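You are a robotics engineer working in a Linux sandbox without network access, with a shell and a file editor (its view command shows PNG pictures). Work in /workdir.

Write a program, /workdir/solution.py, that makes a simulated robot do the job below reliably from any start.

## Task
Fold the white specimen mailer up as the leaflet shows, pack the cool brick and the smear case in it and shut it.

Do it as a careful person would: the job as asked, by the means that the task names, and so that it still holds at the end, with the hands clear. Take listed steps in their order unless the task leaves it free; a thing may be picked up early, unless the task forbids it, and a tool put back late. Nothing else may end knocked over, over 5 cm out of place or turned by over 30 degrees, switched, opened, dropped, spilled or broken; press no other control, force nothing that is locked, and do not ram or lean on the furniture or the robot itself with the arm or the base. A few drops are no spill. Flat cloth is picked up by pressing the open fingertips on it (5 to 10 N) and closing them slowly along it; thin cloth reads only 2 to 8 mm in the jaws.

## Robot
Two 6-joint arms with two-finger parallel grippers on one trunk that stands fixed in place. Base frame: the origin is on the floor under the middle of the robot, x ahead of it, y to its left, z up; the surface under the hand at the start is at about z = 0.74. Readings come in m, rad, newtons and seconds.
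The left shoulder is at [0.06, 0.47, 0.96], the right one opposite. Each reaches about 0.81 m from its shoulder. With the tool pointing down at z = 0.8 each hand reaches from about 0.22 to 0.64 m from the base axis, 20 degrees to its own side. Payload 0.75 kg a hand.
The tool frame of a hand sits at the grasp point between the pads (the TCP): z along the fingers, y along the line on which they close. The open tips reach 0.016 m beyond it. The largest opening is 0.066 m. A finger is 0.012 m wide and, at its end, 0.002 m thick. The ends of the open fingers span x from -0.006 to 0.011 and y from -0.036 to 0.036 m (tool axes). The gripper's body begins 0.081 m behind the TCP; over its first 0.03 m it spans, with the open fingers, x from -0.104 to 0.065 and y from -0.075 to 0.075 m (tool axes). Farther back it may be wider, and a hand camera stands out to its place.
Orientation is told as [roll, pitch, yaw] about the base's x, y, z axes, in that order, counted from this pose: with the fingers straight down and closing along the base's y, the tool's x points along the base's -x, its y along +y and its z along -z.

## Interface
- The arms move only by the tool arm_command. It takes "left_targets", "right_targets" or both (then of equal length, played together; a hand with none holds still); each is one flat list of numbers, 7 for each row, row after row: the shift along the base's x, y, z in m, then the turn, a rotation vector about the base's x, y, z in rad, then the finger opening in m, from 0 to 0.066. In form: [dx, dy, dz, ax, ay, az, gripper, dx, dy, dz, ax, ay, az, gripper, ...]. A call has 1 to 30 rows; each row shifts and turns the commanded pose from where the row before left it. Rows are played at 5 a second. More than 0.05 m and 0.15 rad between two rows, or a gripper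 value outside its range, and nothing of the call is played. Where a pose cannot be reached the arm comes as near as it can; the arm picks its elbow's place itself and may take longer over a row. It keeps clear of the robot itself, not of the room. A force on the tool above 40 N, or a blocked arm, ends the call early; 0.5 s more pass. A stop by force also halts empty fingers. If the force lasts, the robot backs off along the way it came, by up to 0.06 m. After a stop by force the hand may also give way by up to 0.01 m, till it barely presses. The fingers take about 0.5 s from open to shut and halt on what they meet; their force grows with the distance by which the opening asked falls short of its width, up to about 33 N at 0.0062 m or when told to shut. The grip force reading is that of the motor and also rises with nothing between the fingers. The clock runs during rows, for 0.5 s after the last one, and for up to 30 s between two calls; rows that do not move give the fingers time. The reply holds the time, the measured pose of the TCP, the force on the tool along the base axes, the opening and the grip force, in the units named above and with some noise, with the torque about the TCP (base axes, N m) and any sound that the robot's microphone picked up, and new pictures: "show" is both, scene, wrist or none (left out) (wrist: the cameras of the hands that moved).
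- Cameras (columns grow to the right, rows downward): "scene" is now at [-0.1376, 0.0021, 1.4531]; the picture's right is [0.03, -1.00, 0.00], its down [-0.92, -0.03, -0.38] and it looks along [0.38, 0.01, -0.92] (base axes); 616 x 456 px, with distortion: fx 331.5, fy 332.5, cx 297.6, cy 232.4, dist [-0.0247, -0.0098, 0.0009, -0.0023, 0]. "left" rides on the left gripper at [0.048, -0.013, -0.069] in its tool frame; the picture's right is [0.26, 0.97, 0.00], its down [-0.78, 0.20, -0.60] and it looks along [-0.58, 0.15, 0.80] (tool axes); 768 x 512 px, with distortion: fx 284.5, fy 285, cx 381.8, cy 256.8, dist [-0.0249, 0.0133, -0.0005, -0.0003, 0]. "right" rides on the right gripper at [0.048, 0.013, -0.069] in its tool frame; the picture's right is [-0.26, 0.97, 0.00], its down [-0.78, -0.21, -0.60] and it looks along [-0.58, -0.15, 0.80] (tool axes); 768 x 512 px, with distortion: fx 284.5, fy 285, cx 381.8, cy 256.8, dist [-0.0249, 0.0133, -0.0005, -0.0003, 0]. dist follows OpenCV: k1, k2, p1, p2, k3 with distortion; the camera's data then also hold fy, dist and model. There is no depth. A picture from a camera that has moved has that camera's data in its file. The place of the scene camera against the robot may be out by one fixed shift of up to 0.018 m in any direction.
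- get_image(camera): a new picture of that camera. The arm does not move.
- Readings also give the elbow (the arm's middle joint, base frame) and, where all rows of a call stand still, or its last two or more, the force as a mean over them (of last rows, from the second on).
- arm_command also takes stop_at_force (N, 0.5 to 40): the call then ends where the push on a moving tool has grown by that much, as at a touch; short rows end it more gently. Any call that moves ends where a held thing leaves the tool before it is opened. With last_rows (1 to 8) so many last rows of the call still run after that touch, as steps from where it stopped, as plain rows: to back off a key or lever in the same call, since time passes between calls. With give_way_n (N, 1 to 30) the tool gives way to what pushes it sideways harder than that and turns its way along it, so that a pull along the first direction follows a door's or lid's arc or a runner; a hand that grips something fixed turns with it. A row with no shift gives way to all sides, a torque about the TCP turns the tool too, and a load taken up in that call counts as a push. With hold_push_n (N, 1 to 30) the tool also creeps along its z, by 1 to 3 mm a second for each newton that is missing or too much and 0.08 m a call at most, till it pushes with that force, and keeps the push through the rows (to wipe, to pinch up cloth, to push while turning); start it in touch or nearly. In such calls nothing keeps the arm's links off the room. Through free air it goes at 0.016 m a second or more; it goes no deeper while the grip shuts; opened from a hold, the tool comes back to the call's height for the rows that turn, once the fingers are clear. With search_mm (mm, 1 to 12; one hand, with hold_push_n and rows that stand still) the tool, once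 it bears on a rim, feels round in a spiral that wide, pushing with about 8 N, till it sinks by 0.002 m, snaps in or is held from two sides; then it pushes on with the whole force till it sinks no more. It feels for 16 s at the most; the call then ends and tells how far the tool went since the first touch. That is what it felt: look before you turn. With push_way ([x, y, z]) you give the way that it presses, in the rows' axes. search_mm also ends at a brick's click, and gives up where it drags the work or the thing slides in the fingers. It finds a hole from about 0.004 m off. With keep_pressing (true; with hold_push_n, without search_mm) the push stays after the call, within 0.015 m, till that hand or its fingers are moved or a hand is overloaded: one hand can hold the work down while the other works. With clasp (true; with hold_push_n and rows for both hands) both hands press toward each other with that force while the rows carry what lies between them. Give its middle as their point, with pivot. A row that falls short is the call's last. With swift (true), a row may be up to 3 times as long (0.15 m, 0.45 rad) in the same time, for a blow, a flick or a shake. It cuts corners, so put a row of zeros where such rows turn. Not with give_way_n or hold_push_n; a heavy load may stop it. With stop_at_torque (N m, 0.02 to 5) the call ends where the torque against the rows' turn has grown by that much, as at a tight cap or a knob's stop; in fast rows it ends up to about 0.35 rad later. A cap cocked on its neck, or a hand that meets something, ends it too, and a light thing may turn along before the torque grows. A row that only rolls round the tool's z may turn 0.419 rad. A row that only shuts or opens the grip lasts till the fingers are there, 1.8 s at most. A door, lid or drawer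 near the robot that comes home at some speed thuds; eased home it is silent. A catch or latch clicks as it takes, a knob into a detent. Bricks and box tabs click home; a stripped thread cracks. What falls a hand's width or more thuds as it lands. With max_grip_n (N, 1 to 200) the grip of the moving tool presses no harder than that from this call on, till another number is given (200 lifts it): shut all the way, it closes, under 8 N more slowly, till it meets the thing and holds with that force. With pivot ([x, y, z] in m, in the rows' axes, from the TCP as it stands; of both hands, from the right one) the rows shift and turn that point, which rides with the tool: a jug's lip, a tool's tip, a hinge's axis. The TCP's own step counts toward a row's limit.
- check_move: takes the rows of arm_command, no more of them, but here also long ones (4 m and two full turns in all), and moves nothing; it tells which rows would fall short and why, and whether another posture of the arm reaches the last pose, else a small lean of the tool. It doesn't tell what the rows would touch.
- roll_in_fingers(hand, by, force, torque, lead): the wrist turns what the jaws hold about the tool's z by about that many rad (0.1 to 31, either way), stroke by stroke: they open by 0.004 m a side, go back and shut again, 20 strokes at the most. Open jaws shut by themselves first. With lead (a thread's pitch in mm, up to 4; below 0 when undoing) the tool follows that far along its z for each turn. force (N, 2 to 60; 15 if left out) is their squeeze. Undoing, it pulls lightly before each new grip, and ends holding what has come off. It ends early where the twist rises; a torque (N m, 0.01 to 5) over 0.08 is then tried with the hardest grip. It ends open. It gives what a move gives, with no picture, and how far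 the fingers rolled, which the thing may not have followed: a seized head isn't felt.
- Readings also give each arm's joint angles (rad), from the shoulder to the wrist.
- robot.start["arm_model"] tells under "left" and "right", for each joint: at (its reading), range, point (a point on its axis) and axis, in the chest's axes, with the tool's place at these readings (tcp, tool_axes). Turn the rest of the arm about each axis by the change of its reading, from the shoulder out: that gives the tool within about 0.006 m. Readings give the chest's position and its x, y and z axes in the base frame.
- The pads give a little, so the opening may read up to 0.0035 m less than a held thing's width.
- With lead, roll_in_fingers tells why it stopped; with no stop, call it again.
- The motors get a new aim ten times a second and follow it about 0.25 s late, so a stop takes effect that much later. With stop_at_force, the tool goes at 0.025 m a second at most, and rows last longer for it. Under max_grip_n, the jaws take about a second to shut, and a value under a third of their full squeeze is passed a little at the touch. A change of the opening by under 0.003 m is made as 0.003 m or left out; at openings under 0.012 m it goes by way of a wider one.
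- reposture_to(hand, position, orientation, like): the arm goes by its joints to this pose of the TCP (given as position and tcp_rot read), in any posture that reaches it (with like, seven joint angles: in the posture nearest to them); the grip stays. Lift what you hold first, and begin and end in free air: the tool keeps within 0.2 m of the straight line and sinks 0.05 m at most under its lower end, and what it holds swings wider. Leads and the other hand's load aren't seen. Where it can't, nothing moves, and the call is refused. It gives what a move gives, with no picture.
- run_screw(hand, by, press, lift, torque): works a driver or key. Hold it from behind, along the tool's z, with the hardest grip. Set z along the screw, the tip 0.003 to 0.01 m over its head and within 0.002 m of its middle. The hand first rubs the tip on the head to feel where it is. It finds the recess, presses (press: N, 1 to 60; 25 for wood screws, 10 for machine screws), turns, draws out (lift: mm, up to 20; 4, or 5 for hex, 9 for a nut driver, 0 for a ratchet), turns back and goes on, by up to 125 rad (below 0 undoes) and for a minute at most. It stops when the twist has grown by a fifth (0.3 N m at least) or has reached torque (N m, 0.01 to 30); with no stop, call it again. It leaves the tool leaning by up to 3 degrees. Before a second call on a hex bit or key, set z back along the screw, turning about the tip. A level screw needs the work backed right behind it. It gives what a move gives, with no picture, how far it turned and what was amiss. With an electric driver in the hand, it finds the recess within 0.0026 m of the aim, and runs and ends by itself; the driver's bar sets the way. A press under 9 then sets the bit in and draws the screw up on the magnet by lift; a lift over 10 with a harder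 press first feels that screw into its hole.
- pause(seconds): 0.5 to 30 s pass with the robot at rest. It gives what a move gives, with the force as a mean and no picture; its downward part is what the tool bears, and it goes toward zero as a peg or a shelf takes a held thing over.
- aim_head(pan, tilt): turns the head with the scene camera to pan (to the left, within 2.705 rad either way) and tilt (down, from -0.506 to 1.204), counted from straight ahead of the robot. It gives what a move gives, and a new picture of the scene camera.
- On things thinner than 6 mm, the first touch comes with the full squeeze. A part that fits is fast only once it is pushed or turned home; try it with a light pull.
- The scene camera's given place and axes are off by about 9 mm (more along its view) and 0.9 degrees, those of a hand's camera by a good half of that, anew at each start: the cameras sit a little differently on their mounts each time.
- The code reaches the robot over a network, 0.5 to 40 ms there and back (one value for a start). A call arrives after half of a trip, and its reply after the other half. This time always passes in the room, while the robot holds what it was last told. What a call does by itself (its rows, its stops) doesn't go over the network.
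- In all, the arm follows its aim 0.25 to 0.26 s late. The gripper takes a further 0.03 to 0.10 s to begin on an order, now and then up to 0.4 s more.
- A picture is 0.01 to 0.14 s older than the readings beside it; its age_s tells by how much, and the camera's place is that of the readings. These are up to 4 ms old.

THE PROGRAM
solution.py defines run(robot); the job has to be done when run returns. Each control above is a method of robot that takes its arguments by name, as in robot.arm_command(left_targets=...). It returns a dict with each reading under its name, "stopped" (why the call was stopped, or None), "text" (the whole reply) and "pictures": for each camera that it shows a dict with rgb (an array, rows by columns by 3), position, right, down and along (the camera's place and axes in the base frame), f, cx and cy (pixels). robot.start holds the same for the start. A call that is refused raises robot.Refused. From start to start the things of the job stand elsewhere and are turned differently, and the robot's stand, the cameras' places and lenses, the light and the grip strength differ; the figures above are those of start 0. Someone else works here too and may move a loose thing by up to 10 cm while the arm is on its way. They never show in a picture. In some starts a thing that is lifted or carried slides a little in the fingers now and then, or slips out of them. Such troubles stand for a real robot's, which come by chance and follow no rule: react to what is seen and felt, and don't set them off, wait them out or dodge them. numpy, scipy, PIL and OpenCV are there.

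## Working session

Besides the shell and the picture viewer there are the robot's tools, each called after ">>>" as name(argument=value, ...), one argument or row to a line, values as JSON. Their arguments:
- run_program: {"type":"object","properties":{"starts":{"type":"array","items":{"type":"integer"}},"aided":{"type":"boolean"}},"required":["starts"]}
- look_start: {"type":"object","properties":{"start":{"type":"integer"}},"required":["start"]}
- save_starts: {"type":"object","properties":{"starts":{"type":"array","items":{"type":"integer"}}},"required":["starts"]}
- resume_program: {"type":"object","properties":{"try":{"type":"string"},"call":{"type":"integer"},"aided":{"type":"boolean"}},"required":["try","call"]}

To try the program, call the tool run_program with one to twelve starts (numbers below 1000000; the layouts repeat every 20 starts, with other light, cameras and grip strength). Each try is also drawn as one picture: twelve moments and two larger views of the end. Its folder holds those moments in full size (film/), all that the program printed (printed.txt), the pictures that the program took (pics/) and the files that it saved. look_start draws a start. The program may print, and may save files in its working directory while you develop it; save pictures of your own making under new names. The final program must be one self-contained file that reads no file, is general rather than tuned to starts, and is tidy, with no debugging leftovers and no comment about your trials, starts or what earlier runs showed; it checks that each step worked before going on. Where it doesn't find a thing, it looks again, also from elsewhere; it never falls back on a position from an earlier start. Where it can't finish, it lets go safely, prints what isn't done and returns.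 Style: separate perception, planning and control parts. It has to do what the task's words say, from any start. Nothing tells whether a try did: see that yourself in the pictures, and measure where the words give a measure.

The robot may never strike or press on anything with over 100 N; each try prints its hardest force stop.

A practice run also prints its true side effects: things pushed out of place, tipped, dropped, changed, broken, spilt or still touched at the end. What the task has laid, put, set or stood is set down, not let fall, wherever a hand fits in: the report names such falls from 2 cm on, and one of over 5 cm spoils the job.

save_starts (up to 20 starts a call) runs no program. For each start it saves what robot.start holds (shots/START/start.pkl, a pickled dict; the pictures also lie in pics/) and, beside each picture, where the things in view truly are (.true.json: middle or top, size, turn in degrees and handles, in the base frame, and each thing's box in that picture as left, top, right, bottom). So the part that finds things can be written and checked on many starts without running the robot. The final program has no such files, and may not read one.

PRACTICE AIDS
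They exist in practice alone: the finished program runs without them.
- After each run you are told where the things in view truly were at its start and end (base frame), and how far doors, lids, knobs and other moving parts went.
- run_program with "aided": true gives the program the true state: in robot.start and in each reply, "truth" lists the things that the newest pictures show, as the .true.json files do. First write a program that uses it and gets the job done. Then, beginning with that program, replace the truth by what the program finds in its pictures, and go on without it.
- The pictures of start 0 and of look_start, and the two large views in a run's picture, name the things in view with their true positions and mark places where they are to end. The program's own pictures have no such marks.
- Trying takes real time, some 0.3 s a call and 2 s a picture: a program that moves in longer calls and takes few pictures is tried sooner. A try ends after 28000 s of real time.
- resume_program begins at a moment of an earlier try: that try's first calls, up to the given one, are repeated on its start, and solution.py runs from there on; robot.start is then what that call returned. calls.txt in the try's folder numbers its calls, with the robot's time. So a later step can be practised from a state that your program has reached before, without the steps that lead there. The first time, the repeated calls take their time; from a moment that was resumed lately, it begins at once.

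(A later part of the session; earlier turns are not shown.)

```bash
cd /workdir && sed -n 260,510p src/f_fold.py; cat src/g_job.py
```

```text
        self.lead(hand, [touch(135, *last), touch(110, *last), touch(110, *last) @ Pose(mm(0, 0, -50))], 10, free=True)

    # ---- side walls ----

    def hold_base(self, hand):
        self.bring_to(FOLDING_PLACE, 20 * MM, 0.12)
        s = SIDE[hand]
        self.hold(hand, -16, 37 * s, attitude(0, 19 * s, 90 * s))

    def pry_flap(self, hand):
        """Buckles a side flap up by pushing on its end, so that the end stays off the table."""
        s, inner = SIDE[hand], f"{hand} inner"
        out, R = np.array([0, s, 0.0]), attitude(0, 18 * s, 0)

        def rim(outer, rest):
            return under_edge(flap_angles(hand, outer, rest / 2, rest / 2), inner, (0, s * 220.4), R, 0.04, out)

        def push(outer, rest):
            return 7 * unit(s * mm(0, 98, 0) - rim(outer, rest) @ lowest_corner(R, 0.04, out))

        self.hold_base(OTHER[hand])
        beside = self.mailer.pose @ rim(0, 0).shifted(7 * MM * out)
        self.move(hand, beside.shifted(mm(0, 0, 20)), 0.04)
        level = (0, 0, self.land({hand: beside}, 3)[hand])
        self.lead_braced(hand, [rim(0, 0).shifted(level)] * 3, 2, [(0, -7 * s, -2)])
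        arc = ((2, 3), (4, 9), (6, 16), (5, 24), (3, 32), (1, 40), (0, 48))
        self.lead_braced(hand, [rim(*row).shifted(level) for row in arc], 3, [push(*row) for row in arc])
        self.angles.update(flap_angles(hand, 0, 8, 10))
        self.wait(3)
        self.note("pried")
        self.lead_braced(hand, [rim(*arc[-1])] * 2, 6, [(0, 0, 0)])
        self.slide(hand, self.mailer.pose.R @ (0.03 * out))
        self.lift_off(OTHER[hand])

    def raise_flap(self, hand):
        """Slips a finger under the flap's end and lifts the outer wall up against the ears."""
        s, inner = SIDE[hand], f"{hand} inner"
        out, R = np.array([0, s, 0.0]), attitude(0, 42 * s, 0)

        def tip(v, z):
            return placed(mm(0, s * v, z), R, lowest_corner(R, 0.04, out))

        def touch(*angles):
            return against(flap_angles(hand, *angles), inner, (-5, s * 208), R, 0.04, out)

        self.hold_base(OTHER[hand])
        self.move(hand, self.mailer.pose @ tip(240, 25), 0.04)
        self.lead(hand, [tip(231, 9), tip(228, 4)], 4, free=True)
        self.lead(hand, [tip(205, 4)], 3, [-2 * out])
        self.lead(hand, [touch(*row) for row in ((5, 18, 6), (20, 20, 8), (40, 21, 9), (55, 21, 9), (70, 21, 9), (85, 21, 9),
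                                                 (90, 26, 12), (90, 36, 15))], 7)
        self.angles.update(flap_angles(hand, 48, 14, 16))
        self.wait(5)
        self.lead(hand, [touch(*row) for row in ((85, 24, 7), (60, 22, 5), (35, 18, 3))], 12, free=True)
        self.draw_back(hand, 0.03)
        self.lift_off(OTHER[hand])

    def close_side(self, hand):
        self.hold_base(OTHER[hand])
        if self.angles[f"{hand} inner"] < 85:
            self.rig.sounds.clear()
            self.roll_flap(hand)
        else:
            self.move(hand, self.mailer.pose @ wall_stroke(hand, 80), 0.03)
            self.lead(hand, [wall_stroke(hand, 40)], 8, free=True)
        self.latch_flap(hand)
        self.lift_off(OTHER[hand])

    def roll_flap(self, hand):
        """Rolls the inner wall over and down with one finger while the other backs the outer wall."""
        s, inner = SIDE[hand], f"{hand} inner"
        inward = np.array([0, -s, 0.0])

        def touch(outer, top, bend, lean):
            return against(flap_angles(hand, outer, top, bend), inner, (-12, s * 208), attitude(-18, s * lean, 0), 0.056, inward)

        def astride(v, z, outside, lean=0):
            R, opening = attitude(-18, s * lean, 0), (outside - v) * MM / np.cos(np.radians(lean))
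            return placed(mm(-12, s * v, z), R, lowest_corner(R, opening, inward)), opening

        if self.angles[inner] < 40:
            path = [touch(*row) for row in ((35, 18, 3, 15), (60, 24, 8, 15), (88, 25, 9, 15), (90, 38, 15, 15),
                                            (90, 55, 15, 15), (90, 70, 15, 10))]
            self.move(hand, self.mailer.pose @ path[0].shifted(mm(0, 0, 25)), 0.056)
            self.lead(hand, path[:1], 8, free=True)
            self.lead(hand, path[1:], 6)
            knots = [(47, 54, 100.6, 8), (52, 38, 101, 5)]
        else:
            ridge = 108 + 58 * np.cos(np.radians(self.angles[f"{hand} outer"]))
            self.move(hand, self.mailer.pose @ astride(ridge - 66, 100, ridge)[0], OPEN)
            self.lead(hand, [astride(ridge - 66, 85, ridge)[0]], 8, free=True)
            knots = [(ridge - 66, 34, ridge), (38, 32, 102)]
        knots += [(55, 24, 104), (55, 14, 104), (57, 6, 104), (68, 6, 102), (76, 6, 101), (85, 6, 100)]
        poses, openings = zip(*[astride(*row) for row in knots])
        self.lead(hand, poses, 3, openings=openings)
        self.angles.update(flap_angles(hand, 90, 81, 99))
        self.note("down")

    def latch_flap(self, hand):
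        """Squeezes the double wall lightly and strokes it downward till both tabs have clicked into their slots."""
        for squeeze in (8, 11, 14):
            self.lead(hand, [wall_stroke(hand, 30)], 6, openings=[0.016], free=True)
            self.rig.grip({hand: 0.0}, max_grip_n=squeeze)
            self.lead(hand, [wall_stroke(hand, 21)], 2, [(0, 0, -0.8 * squeeze)])
            self.relax(hand)
            self.rig.grip({hand: 0.02}, max_grip_n=200)
            if self.rig.sounds.count("click") >= 2:
                break
        self.slide(hand, mm(0, 0, 55))

    # ---- packing ----

    def set_aside(self, item):
        """Moves an item out of the room that the folding needs."""
        self.pick(item)
        hand = item.hand
        others = [other.pose.p for other in self.items if other.pose is not None]
        spots = [table_pose(x, 0.44 * SIDE[hand], turn, self.mailer.pose.p[2])
                 for x in (0.36, 0.30, 0.44, 0.50) for turn in np.radians(np.arange(0, 360, 30))]
        spot = max((spot for spot in spots if all(np.linalg.norm(spot.p - p) > 0.11 for p in others)),
                   key=lambda spot: min(0.4, *(ease(hand, (spot @ item.grip).shifted((0, 0, z))) for z in (0, 0.08)))
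                   - 0.02 * (spot @ item.grip).gap(self.rig.tool(hand))[1] - abs(spot.p[0] - 0.36))
        self.slide(hand, mm(0, 0, 35))
        self.move(hand, (spot @ item.grip).shifted(mm(0, 0, 30)))
        self.set_down(item, spot)

    def pack(self, item):
        """Lays an item in the middle of the mailer, on what is in there already, with its length from side to side."""
        self.pick(item)
        hand = item.hand
        self.slide(hand, mm(0, 0, 85))
        self.check_load(hand, item)
        self.stand_back(OTHER[hand])
        self.measure()
        u, v, level = -MM, 0.0, CARD
        for below in filter(self.is_packed, self.items):
            u, v = np.clip((self.mailer.pose.inverse() @ below.pose.p)[:2], mm(-7, -20), mm(5, 20))
            level += below.size[2]
        spot = max((table_pose(u, v, turn, level) for turn in (-np.pi / 2, np.pi / 2)),
                   key=lambda spot: -SIDE[hand] * (spot @ item.grip).R[1, 2])
        tool = spot @ item.grip
        self.approach(hand, tool.shifted(mm(-8, 0, 85)), None)
        self.check_load(hand, item)
        self.lead(hand, [tool.shifted(mm(-4, 0, 45)), tool.shifted(mm(0, 0, 18))], 8, free=True)
        self.set_down(item, self.mailer.pose @ spot)

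    def is_packed(self, item):
        return item.pose is not None and (np.abs(self.mailer.pose.inverse() @ item.pose.p)[:2] < mm(42, 62)).all()

    # ---- the lid ----

    def turn_flap(self, hand, name, grip, deepest, rest):
        """Pinches a flap of the lid with the hand at `grip` (in the flat blank) and turns it about its crease."""
        def pinch(angle):
            return panel_poses({**self.angles, name: angle})[name] @ grip

        start, away = self.angles[name], Pose(mm(0, 0, -55))
        self.move(hand, self.mailer.pose @ pinch(start) @ away, 0.06)
        self.lead(hand, [pinch(start)], 8, free=True)
        self.pinch(hand)
        self.lead(hand, [pinch(angle) for angle in np.linspace(start, deepest, 9)[1:]], 8)
        self.angles[name] = rest
        self.wait(6)
        self.lead(hand, [pinch(angle) for angle in np.linspace(deepest, rest, 4)[1:]], 10)
        self.rig.grip({hand: 0.03})
        self.lead(hand, [pinch(rest) @ away], 10, free=True)

    def hold_wall(self, hand):
        self.bring_to(FOLDING_PLACE, 20 * MM, 0.1)
        self.lead(hand, [self.pinch_wall(hand)], 2, [(0, 0, -8)])

    def fold_tuck(self, further):
        self.hold_wall("left")
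        grip = placed(mm(243, -50, 1.4), rot_z(np.radians(30)) @ attitude(0, -90, 180))
        self.turn_flap("right", "tuck", grip, 115 + further, 66)
        self.let_go_wall("left")

    def fold_wing(self, hand, further):
        """Turns a wing in, then squeezes it far over toward the lid."""
        s, wing = SIDE[hand], f"{hand} wing"
        self.hold_wall(OTHER[hand])
        R = attitude(0, 90 * s, 0)
        if self.angles[wing] < 50:
            self.turn_flap(hand, wing, placed(mm(162, s * 111, 1.4), rot_z(np.radians(-46 * s)) @ R), 104, 58)
        lid = panel_poses(self.angles)["lid"]

        def pad(v, z, opening):
            return lid @ placed(mm(178, s * v, z), R, TIP + (0, np.sign(R[2, 1]) * opening * MM / 2, 0))

        def go(knots, step, free=False):
            self.lead(hand, [pad(*row) for row in knots], step, openings=[row[2] * MM for row in knots], free=free)

        squeezed = 2 + 49.4 * np.sin(np.radians(157 + further))
        self.move(hand, self.mailer.pose @ pad(150, 26, 60), 0.06)
        go([(125, 26, 60)], 8, True)
        go([(105, 28, 60), (92, 34, 60), (78, 36, 56), (50, 33, 45), (36, 31, 38)], 5)
        go([(36, squeezed, squeezed)], 3)
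        self.angles[wing] = 91
        self.wait(6)
        go([(36, 45, 48), (45, 61, 66), (45, 61, 66), (150, 61, 66)], 8, True)
        self.let_go_wall(OTHER[hand])

    def shut_lid(self):
        """Pulls the lid down with one finger while the other turns the tuck flap in behind the front wall."""
        def hand_attitude(lid, tilt):
            return rot_y(np.radians(-tilt)) @ attitude(0, np.interp(lid, (0, 50), (35, 6)), -90)

        def pull(lid, tilt, opening=OPEN):
            return against({**self.angles, "lid": lid}, "lid", (212, 0), hand_attitude(lid, tilt), opening, (1, 0, 0))

        def astride(lid, tuck, depth):
            poses = panel_poses({**self.angles, "lid": lid, "tuck": tuck})
            behind, before = poses["lid"] @ mm(210, 0, 0), poses["tuck"] @ mm(TUCK_U / MM + depth, 0, 0)
            across = behind - before
            R, opening = hand_attitude(lid, np.degrees(np.arctan2(across[2], across[0]))), np.linalg.norm(across)
            return placed(before, R, lowest_corner(R, opening, (-1, 0, 0))), opening

        self.bring_to(FOLDING_PLACE, 20 * MM, 0.1)
        holder = touching(mm(-15, -91, 61.5), attitude(0, -68, 0))
        self.approach("right", holder.shifted(mm(0, -5, 22)), 0.0)
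        self.land({"right": self.mailer.pose @ holder}, 11)
        start = self.angles["lid"]
        first = pull(start - 10, 0)
        self.move("left", self.mailer.pose @ first @ Pose(mm(0, 0, -70)), OPEN)
        self.lead("left", [first], 8, free=True)
        self.angles["back"] = 89
        if start < 68:
            arc = [lid for lid in (0, 15, 30, 45) if lid > start] + [54]
            self.lead("left", [pull(lid, 0) for lid in arc], 6, [-2.3 * rot_y(np.radians(-lid))[:, 0] for lid in arc])
            self.angles["lid"] = 40
            poses, openings = zip(*[astride(54, *row) for row in ((66, 34), (85, 36), (100, 36), (116, 36))])
            self.lead("left", poses, 4, [(-1, 0, -2), (1, 0, -3), (1.5, 0, -3), (1.8, 0, -3)], openings)
            push = self.insist("left")
            self.note("insisted", push)
            poses, openings = zip(*[astride(*row) for row in ((62, 114, 33), (70, 106, 27))])
            self.lead("left", poses, 3, [push], openings)
            self.note("entered")
            self.lead("left", [pull(71, 15, 0.06)], 5, openings=[0.06])
        self.lead("left", [pull(80, 10, 0.06)], 5, openings=[0.06])
        self.angles.update(lid=90, tuck=88)
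        self.lift_off("right")
        self.lead("left", [pull(91, 5, 0.06)] * 2, 4, [(0, 0, -4), (0, 0, -10)])
        self.wait(4)
        self.lift_off("left")


# ======================================================================================
# The job
# ======================================================================================

WALLS = ("front", "back", "lid")
EARS = tuple(f"{side} {wall} ear" for side in HANDS for wall in ("back", "front"))
FOLDING_HALF_WIDTH = 0.31


class Job(Folder):
    """The steps in the leaflet's order; each is attempted till the pictures show that it is done."""

    def note(self, *args):
        pass

    def achieve(self, aim, attempt, done, creases=(), tries=5):
        """`attempt` and `done` are told how many attempts have gone before."""
        for number in range(tries):
            if done(number):
                return
            try:
                attempt(number)
            except Setback as setback:
                print(f"Setback while trying to {aim}: {setback}")
                self.withdraw()
            if creases:
                self.inspect(*creases)
        if not done(tries):
            raise Unfinished(aim)

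    def bend(self, aim, attempt, least, creases):
        """Gets creases to their least angles; each new attempt bends further, and is let off with a little less."""
        self.achieve(aim, lambda number: attempt(3 * min(number, 2)),
                     lambda number: all(self.angles[crease] > angle - max(number - 1, 0) for crease, angle in least.items()),
                     {*least, *creases})

    def prepare(self):
        self.achieve("find the mailer", lambda _: self.survey(), lambda _: self.mailer is not None)
        for item in self.items:
            self.achieve(f"find the {item.name}", lambda _: self.find(item), lambda _: item.pose is not None)
        for item in self.items:
            self.achieve(f"set the {item.name} aside", lambda _: self.set_aside(item),
                         lambda _: item.pose is not None and np.abs(item.points()[:, 1]).min() > FOLDING_HALF_WIDTH, tries=8)

    def walls(self):
        self.bend("crease the back wall", lambda _: self.crease_back(), {"back": 30}, ["lid"])
        self.bend("crease the front wall", lambda _: self.crease_front(), {"front": 20}, WALLS)
        self.bend("fold the back wall up", self.fold_back, {"back": 84}, WALLS)
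        self.bend("fold the front wall up", self.fold_front, {"front": 84}, WALLS + EARS)

    def ears(self):
        for hand in HANDS:
            self.bend(f"fold the {hand} ears in", lambda further: self.fold_ears(hand, further),
                      {f"{hand} back ear": 84, f"{hand} front ear": 84}, WALLS)
        self.bend("stand the walls upright", self.square_walls, {"front": 85, "back": 85}, WALLS)

    def side(self, hand):
        outer, inner = f"{hand} outer", f"{hand} inner"

        def end_is_raised(_):
            return (panel_poses(self.angles)[inner] @ (0, SIDE[hand] * INNER_END, 0))[2] > 7 * MM or self.angles[outer] > 25

        def latched(number):
            heard = self.rig.sounds.count("click") >= 2
            return self.angles[outer] > 83 and self.angles[inner] > 85 and (heard or number > 2)

        self.achieve(f"lift the {hand} flap", lambda _: self.pry_flap(hand), end_is_raised, (outer, inner))
        self.bend(f"raise the {hand} wall", lambda _: self.raise_flap(hand), {outer: 25}, [inner])
        self.achieve(f"latch the {hand} wall", lambda _: self.close_side(hand), latched, (*WALLS, outer, inner))
        self.angles.update(flap_angles(hand, 90, 81, 99))

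    def packing(self):
        for item in self.items:
            self.achieve(f"pack the {item.name}", lambda _: self.pack(item), lambda _: self.is_packed(item), WALLS, tries=8)

    def closing(self):
        self.bend("fold the tuck flap", self.fold_tuck, {"tuck": 52}, ["lid"])
        for hand in ("right", "left"):
            self.bend(f"fold the {hand} wing in", lambda further: self.fold_wing(hand, further), {f"{hand} wing": 86}, ["lid"])
        self.achieve("shut the lid", lambda _: self.shut_lid(), lambda _: self.angles["back"] + self.angles["lid"] > 174,
                     (*WALLS, "tuck"))

    def work(self):
        self.prepare()
        self.walls()
        self.ears()
        self.side("right")
        self.side("left")
        self.packing()
        self.closing()

    def clear_hands(self):
        """Puts down what is still carried and takes the hands away from the work."""
        self.withdraw()
        for item in filter(None, map(self.load, HANDS)):
            with suppress(Setback):
                self.set_aside(item)
        with suppress(Setback):
            self.park()


def run(robot):
    job = Job(Rig(robot))
    try:
        job.work()
        print("The mailer is folded, packed and shut.")
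    except Unfinished as aim:
        print(f"Not done: could not {aim}, nor what comes after it.")
    job.clear_hands()
```

```bash
cd /workdir && cat dev/lib.py dev/log.py dev/sheet.py dev/ed.py; cat solution.py; ls runs | tail -8
```

```text
import glob,pickle,json
for _f in sorted(glob.glob('/workdir/src/[a-y]_*.py')): exec(compile(open(_f).read(),_f,'exec'))
np.set_printoptions(precision=2,suppress=True,linewidth=200)
def mkview(cam,r,pic=None):
    pic=pic or r['pictures'][cam]
    if cam=='scene': return View(cam,pic)
    tool=Pose(r[cam+'_position'],Rotation.from_euler('xyz',r[cam+'_tcp_rot']).as_matrix()@FINGERS_DOWN)
    qm=np.array(r[cam+'_joint angles'])[[0,1,3,4,5,6]]; q=inverse(cam,tool,qm)
    if q is None or abs(q-qm).max()>0.01: q=qm
    return View(cam,pic,q,tool)
NAMES={'front wall':'front','back wall':'back','tuck flap':'tuck','lid':'lid'}
for _s in HANDS:
    for a,b in (('front ear','front ear'),('back ear','back ear'),('lid wing','wing'),('outer wall','outer'),('wall top','top'),('inner wall','inner')): NAMES[f'{_s} {a}']=f'{_s} {b}'
def truth(reply):
    ang={};other={}
    for t in reply.get('truth',[]):
        n=t['name'].replace('white specimen mailer','').strip()
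        if 'now' in t: ang[NAMES[n]]=t['now']
        else: other[n or 'box']=t
    return ang,other
def short(n): return ''.join(w[0] for w in n.split()).upper() if ' ' in n else n
LAST={}
def tell(rig,tag=''):
    ang,o=truth(rig.reply); b=o.get('box',{})
    extra=[l for l in rig.reply['text'].split('\n') if not l.startswith(('time_s','left_','right_','chest','head')) and 'joints allow' not in l]
    print(f"#{rig.robot.n} {tag}",' '.join(f'{short(k)}={v:.1f}' for k,v in sorted(ang.items()) if abs(v-LAST.get(k,0))>0.7),f'n{len(ang)}',[round(x*1000) for x in b.get('centre',[])],b.get('yaw'),b.get('tilt') or ''); LAST.update({k:v for k,v in ang.items() if abs(v-LAST.get(k,0))>0.7})
class Counter:
    def __init__(s,r,n=0): s._r=r; s.n=n; s.start=r.start; s.Refused=r.Refused
    def __getattr__(s,k):
        f=getattr(s._r,k)
        def g(**kw):
            s.n+=1; r=s.last=f(**kw)
            ex=[l for l in r.get('text','').split('\n') if l.strip() and not l.startswith(('time_s','left_','right_','chest','head')) and 'joints allow' not in l and 'picture' not in l and l!='taken' and 'stops so far' not in l]
            if ex: print(f' <{s.n}',*[re.sub(r'stopped in row (\d+) \((.).*held thing left.*',r'\2slip',l.replace('; the commanded pose is now the measured one','').replace('heard: ',''))[:150] for l in ex],end='>')
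            return r
        return g
def save(rig,name,**kw):
    r=rig.robot; rig.robot=None; rep=rig.reply; rig.reply=None
    d=dict(arms={h:dict(vars(a),aim=(a.aim.p,a.aim.R),reading=None) for h,a in rig.arms.items()},cal=rig.calibration.values,n=r.n,kw={k:(('Pose',v.p,v.R) if isinstance(v,Pose) else v) for k,v in kw.items()})
    pickle.dump(d,open(name+'.pkl','wb')); rig.robot=r; rig.reply=rep; print('saved',name,'at call',r.n)
def load(robot,path):
    d=pickle.load(open(path,'rb')); rig=Rig(Counter(robot,d['n'])); rig.calibration.values=d['cal']
    for h,a in rig.arms.items():
        v=d['arms'][h]; a.aim=Pose(*v['aim']); a.grip=v['grip']; a.sense=v['sense']
    return rig,{k:(Pose(*v[1:]) if isinstance(v,tuple) and v[0]=='Pose' else v) for k,v in d['kw'].items()}
def tip(rig,h,box,c=TIP): return (box.inverse()@rig.tool(h)@c)*1000
def M(*a): return np.array(a,float)*MM
def snap(rig,name,cams=('scene',)):
    ims=[]
    for c in cams:
        v=rig.look(c); im=v.raw[...,::-1]
        if c=='scene': im=cv2.resize(im[60:330,130:490],None,fx=512/270,fy=512/270,interpolation=cv2.INTER_CUBIC)
        else: im=im[::-1,::-1]
        ims.append(im)
    cv2.imwrite(f'v_{rig.robot.n:03d}_{name}.jpg',np.hstack(ims))
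import copy
SNAP={}; NOTES={}
def _plain(v):
    if isinstance(v,Pose): return ('Pose',v.p.copy(),v.R.copy())
    if isinstance(v,dict): return {k:_plain(x) for k,x in v.items()}
    return copy.deepcopy(v)
def _rich(v):
    if isinstance(v,tuple) and len(v)==3 and isinstance(v[0],str) and v[0]=='Pose': return Pose(*v[1:])
    if isinstance(v,dict): return {k:_rich(x) for k,x in v.items()}
    return v
def _snap(rig):
    if not hasattr(rig.robot,'n'): return
    SNAP[rig.robot.n]=_plain(dict(arms={h:dict(aim=a.aim,grip=a.grip,sense=a.sense,goal=a.goal,turning_point=a.turning_point,push=a.push) for h,a in rig.arms.items()},cal=rig.calibration.values,notes={k:(v() if callable(v) else v) for k,v in NOTES.items()}))
def _wrap(name):
    f=getattr(Rig,name)
    def g(self,*a,**k):
        _snap(self)
        try: return f(self,*a,**k)
        finally: _snap(self)
    setattr(Rig,name,g)
for _n in ('play','grip','look'): _wrap(_n)
import atexit; atexit.register(lambda: SNAP and pickle.dump(SNAP,open('states.pkl','wb')))
def resume(robot,run,call):
    S=pickle.load(open(f'/workdir/runs/{run}/states.pkl','rb')); SNAP.update({k:v for k,v in S.items() if k<=call})
    d=_rich(S[max(k for k in S if k<=call)]); rig=Rig(Counter(robot,call)); rig.calibration.values=d['cal']
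    for h,a in rig.arms.items(): vars(a).update(d['arms'][h])
    NOTES.update(d['notes']); return rig
def true_box(rig):
    """Box pose from truth (yaw from panel centres where there are some)."""
    ang,o=truth(rig.reply); b=o['box']; c=np.array(b['centre']); yaw=np.radians(b['yaw']+90)
    return table_pose(c[0],c[1],yaw)
def ang(rig): return truth(rig.reply)[0]
def D(**k): return {n.replace('_',' '):v for n,v in k.items()}
def press(rig,h,pose,force,grip=None):
    g=None if grip is None else {h:grip}
    rig.follow({h:[pose.shifted((0,0,0.02))]},g,step=0.02,free=True)
    rig.follow({h:[pose.shifted((0,0,0.005))]},step=0.004,free=True)
    rig.follow({h:[pose]},step=0.002,pushes={h:(0,0,-1)})
    at=Pose((*pose.p[:2],rig.tool(h).p[2]),pose.R)
    rig.follow({h:[pose]*2},pushes={h:[(0,0,-force/2),(0,0,-force)]})
    return at
def tipdown(pt,R,w=0): 
    c=lowest_corner(R,w); P=placed(pt,R,TIP); return P.shifted((0,0,pt[2]-(P@c)[2]))
def look_truth(rig): rig.look('scene')
LOG=[]
_send=Rig.send
def _logged(self,rows,options):
    ok=_send(self,rows,options)
    r=self.reply
    LOG.append(dict(n=getattr(self.robot,'n',0),moved=list(rows),opt=options,ok=ok,t=r['time_s'],**{h:dict(aim=(a.aim.p,a.aim.R),q=a.joints.copy(),F=np.array(r.get(h+'_mean force',r[h+'_contact_force'])),T=np.array(r[h+'_torque']),sense=a.sense.copy(),w=a.width) for h,a in self.arms.items()}))
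    return ok
Rig.send=_logged
atexit.register(lambda: LOG and pickle.dump(LOG,open('log.pkl','wb')))
def TB(reply):
    """true box pose, refined from panel pivots"""
    a,o=truth(reply); b=o['box']; yaw=np.radians(b['yaw']+90); src=[(0,0)]; dst=[b['centre'][:2]]
    for t in reply['truth']:
        n=NAMES.get(t['name'].replace('white specimen mailer','').strip())
        if n and PANELS[n].parent=='base': src.append(PANELS[n].pivot[:2]); dst.append(t['pivot'][:2])
    src=np.array(src,float); dst=np.array(dst)
    f=lambda x: np.r_[((src@rot_z(x[2])[:2,:2].T+x[:2]-dst)/0.0003).ravel(),(x[2]-yaw)/0.005]
    x=least_squares(f,[*b['centre'][:2],yaw]).x
    return table_pose(*x)
exec(open('/workdir/dev/clear.py').read())

class Dev(Job):
    """the job, with records and comparison against the truth"""
    talk=False; snaps=False; cams=('scene',); watch='right'
    def __init__(s,rig):
        super().__init__(rig)
        if NOTES.get('B') is not None: s.mailer=Mailer(NOTES.get('B'),NOTES.get('A')); s.last_seen=dict(s.angles)
        NOTES['B']=lambda:s.mailer and s.mailer.pose; NOTES['A']=lambda:s.mailer and s.mailer.angles
        for it in s.items:
            it.pose=NOTES.get(it.name); NOTES[it.name]=lambda it=it:it.pose
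        s.seen={}; look=rig.look
        def looking(c):
            v=look(c); s.seen[c]=rig.robot.last; return v
        rig.look=looking
    B=property(lambda s:s.mailer.pose)
    def record(s,kind,prior,**extra):
        rig=s.rig; pics={}; A={}; O={}; B=None
        for c,r in s.seen.items():
            p=dict(r['pictures'][c]); a,o=truth(r); A.update(a); O.update(o)
            p['rgb']=cv2.imencode('.jpg',np.asarray(p['rgb'])[...,::-1],[cv2.IMWRITE_JPEG_QUALITY,97,cv2.IMWRITE_JPEG_SAMPLING_FACTOR,cv2.IMWRITE_JPEG_SAMPLING_FACTOR_444])[1]; pics[c]=p
            if c=='scene' and 'box' in o: B=TB(r)
        _snap(rig)
        pickle.dump(_plain(dict(pics=pics,A=A,O=O,B=B,prior=prior and dict(pose=prior.pose,angles=prior.angles),cal=rig.calibration.values,arms={h:dict(joints=a.joints,reading=a.reading,width=a.width) for h,a in rig.arms.items()},**extra)),open(f'{kind}_{rig.robot.n:03d}.pkl','wb'))
        return B,A,O
    def measure(s,*creases):
        s.seen={}; prior=s.mailer; before=s.last_seen
        try: super().measure(*creases)
        finally: B,A,O=s.record('m',prior,creases=creases,before=before)
        print(f' #{s.rig.robot.n}',*(s.B.p[:2]*1000).round().astype(int),f'{np.degrees(yaw_of(s.B)):.0f}°',*[f'{short(c)}={s.angles[c]:.0f}'+(f'(true {A[c]:.0f})' if abs(A.get(c,s.angles[c])-s.angles[c])>3.5 and 'inner' not in c else '') for c in sorted(creases,key=CREASES.index)],*([f'c{s.certainty:.2f}'] if s.certainty<0.85 else []),end=';')
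    def look_at(s,item,camera):
        s.seen={}; guess=item.pose
        try: super().look_at(item,camera)
        finally: s.record('i',s.mailer,item=item.name,guess=guess)
        g=item.pose.gap(guess); print(f' #{s.rig.robot.n} {g[0]*1000:.0f}mm {np.degrees(g[1]):.0f}°',end=';')
    def achieve(s,aim,attempt,*a,**k):
        def told(number):
            _snap(s.rig); print(f"\n@{s.rig.robot.n} {aim.replace('the ','')}{' AGAIN' if number else ''}:",end=''); attempt(number)
        return super().achieve(aim,told,*a,**k)
    def st(s,t,h=None,c=TIP): tell(s.rig,f"{t} "+(f"{tip(s.rig,h,s.B,c).round(1)} F{s.rig.arms[h].force.round(0)} w{s.rig.arms[h].width*1000:.1f}" if h else ''))
    def note(s,*a):
        if a[0]=='strains': print(f' {len(a[1])} strains max {a[1].max()}',end=''); return
        if a[0]=='landed': print(' z',*a[1].values(),end=','); return
        if not s.talk: return
        if s.snaps: snap(s.rig,str(a[0]).replace(' ','')[:12],s.cams)
        else:
            for c in s.cams: s.rig.look(c)
        print(); s.st(' '.join(map(str,a)),s.watch)
def whole(d,*steps):
    try:
        for step in steps or (d.work,): step()
        print('\nDONE')
    except Unfinished as e: print('\nUNFINISHED',e)
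    d.clear_hands()
"""python3 dev/log.py RUN a b [a b ...]: tips in the believed box frame, errors, forces, widths"""
import os,sys; RUN='/workdir/runs/'+sys.argv[1].replace('runs/',''); os.chdir('/tmp')
exec(open('/workdir/dev/lib.py').read())
L=pickle.load(open(RUN+'/log.pkl','rb')); S=pickle.load(open(RUN+'/states.pkl','rb')); R=np.array(sys.argv[2:],int).reshape(-1,2)
f=lambda v,n=0:','.join(f'{x:.{n}f}' for x in v)
for e in L:
    if any(a<=e['n']<=b for a,b in R):
        d=_rich(S[min(k for k in S if k>=e['n'])]); B=d['notes']['B']; cal=d['cal']; out=[]
        for h in HANDS:
            T=forward(h,e[h]['q']+cal[h][:6]); G=forward(h,d['arms'][h]['goal']+cal[h][:6]); t=B.inverse()@T@TIP*1000; err=t-B.inverse()@G@TIP*1000
            out.append(f"{h[0].upper() if h in e['moved'] else h[0]} {f(t)}"+(f" e{f(err,1)}" if abs(err).max()>0.5 else '')+f" F{f(e[h]['F'])}"+(f" w{e[h]['w']*1000:.1f}" if 'w' in e[h] and h in e['moved'] else '')+' |')
        print(e['n'],*out,'' if e['ok'] is True or e['ok'] is None else 'STOP')
import sys,glob,cv2,numpy as np,os
run=sys.argv[1] if len(sys.argv)>1 and sys.argv[1]!='-' else sorted(glob.glob('/workdir/runs/*'),key=os.path.getmtime)[-1]
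fs=sorted(glob.glob(run+'/v_*.jpg'),key=lambda f:int(os.path.basename(f).split('_')[1]))
if len(sys.argv)>2: a,b=map(int,sys.argv[2].split(':')); fs=fs[a:b]
ims=[]
for f in fs:
    im=cv2.imread(f); cv2.putText(im,os.path.basename(f)[2:-4],(5,30),0,1,(0,255,255),2); ims.append(im)
W=max(i.shape[1] for i in ims); ims=[cv2.copyMakeBorder(i,0,0,0,W-i.shape[1],0) for i in ims]
best=max(range(1,7),key=lambda c:min(1700/(c*W),1300/(512*-(-len(ims)//c))))
while len(ims)%best: ims.append(ims[0]*0)
S=np.vstack([np.hstack(ims[i:i+best]) for i in range(0,len(ims),best)]); k=min(1,1700/S.shape[1],1300/S.shape[0])
cv2.imwrite('/tmp/a.png',cv2.resize(S,None,fx=k,fy=k,interpolation=cv2.INTER_AREA)); print(run,len(fs))
def sub(path,old,new):
    p='/workdir/src/'+path if path[0]!='/' else path; s=open(p).read(); assert s.count(old)==1,(path,s.count(old),old[:70]); open(p,'w').write(s.replace(old,new))
def between(path,start,end,new):
    """replace from `start` up to (not including) `end`; end None = end of file"""
    p='/workdir/src/'+path if path[0]!='/' else path; s=open(p).read(); assert s.count(start)==1,(path,s.count(start),start); a=s.index(start); b=len(s) if end is None else s.index(end,a+1); open(p,'w').write(s[:a]+new+s[b:])
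exec(open('/workdir/dev/lib.py').read())
def run(robot):
    whole(Dev(Rig(Counter(robot))))
069_start12
070_start1
070_start16
070_start3
070_start8
071_start16
071_start3
071_start8
```

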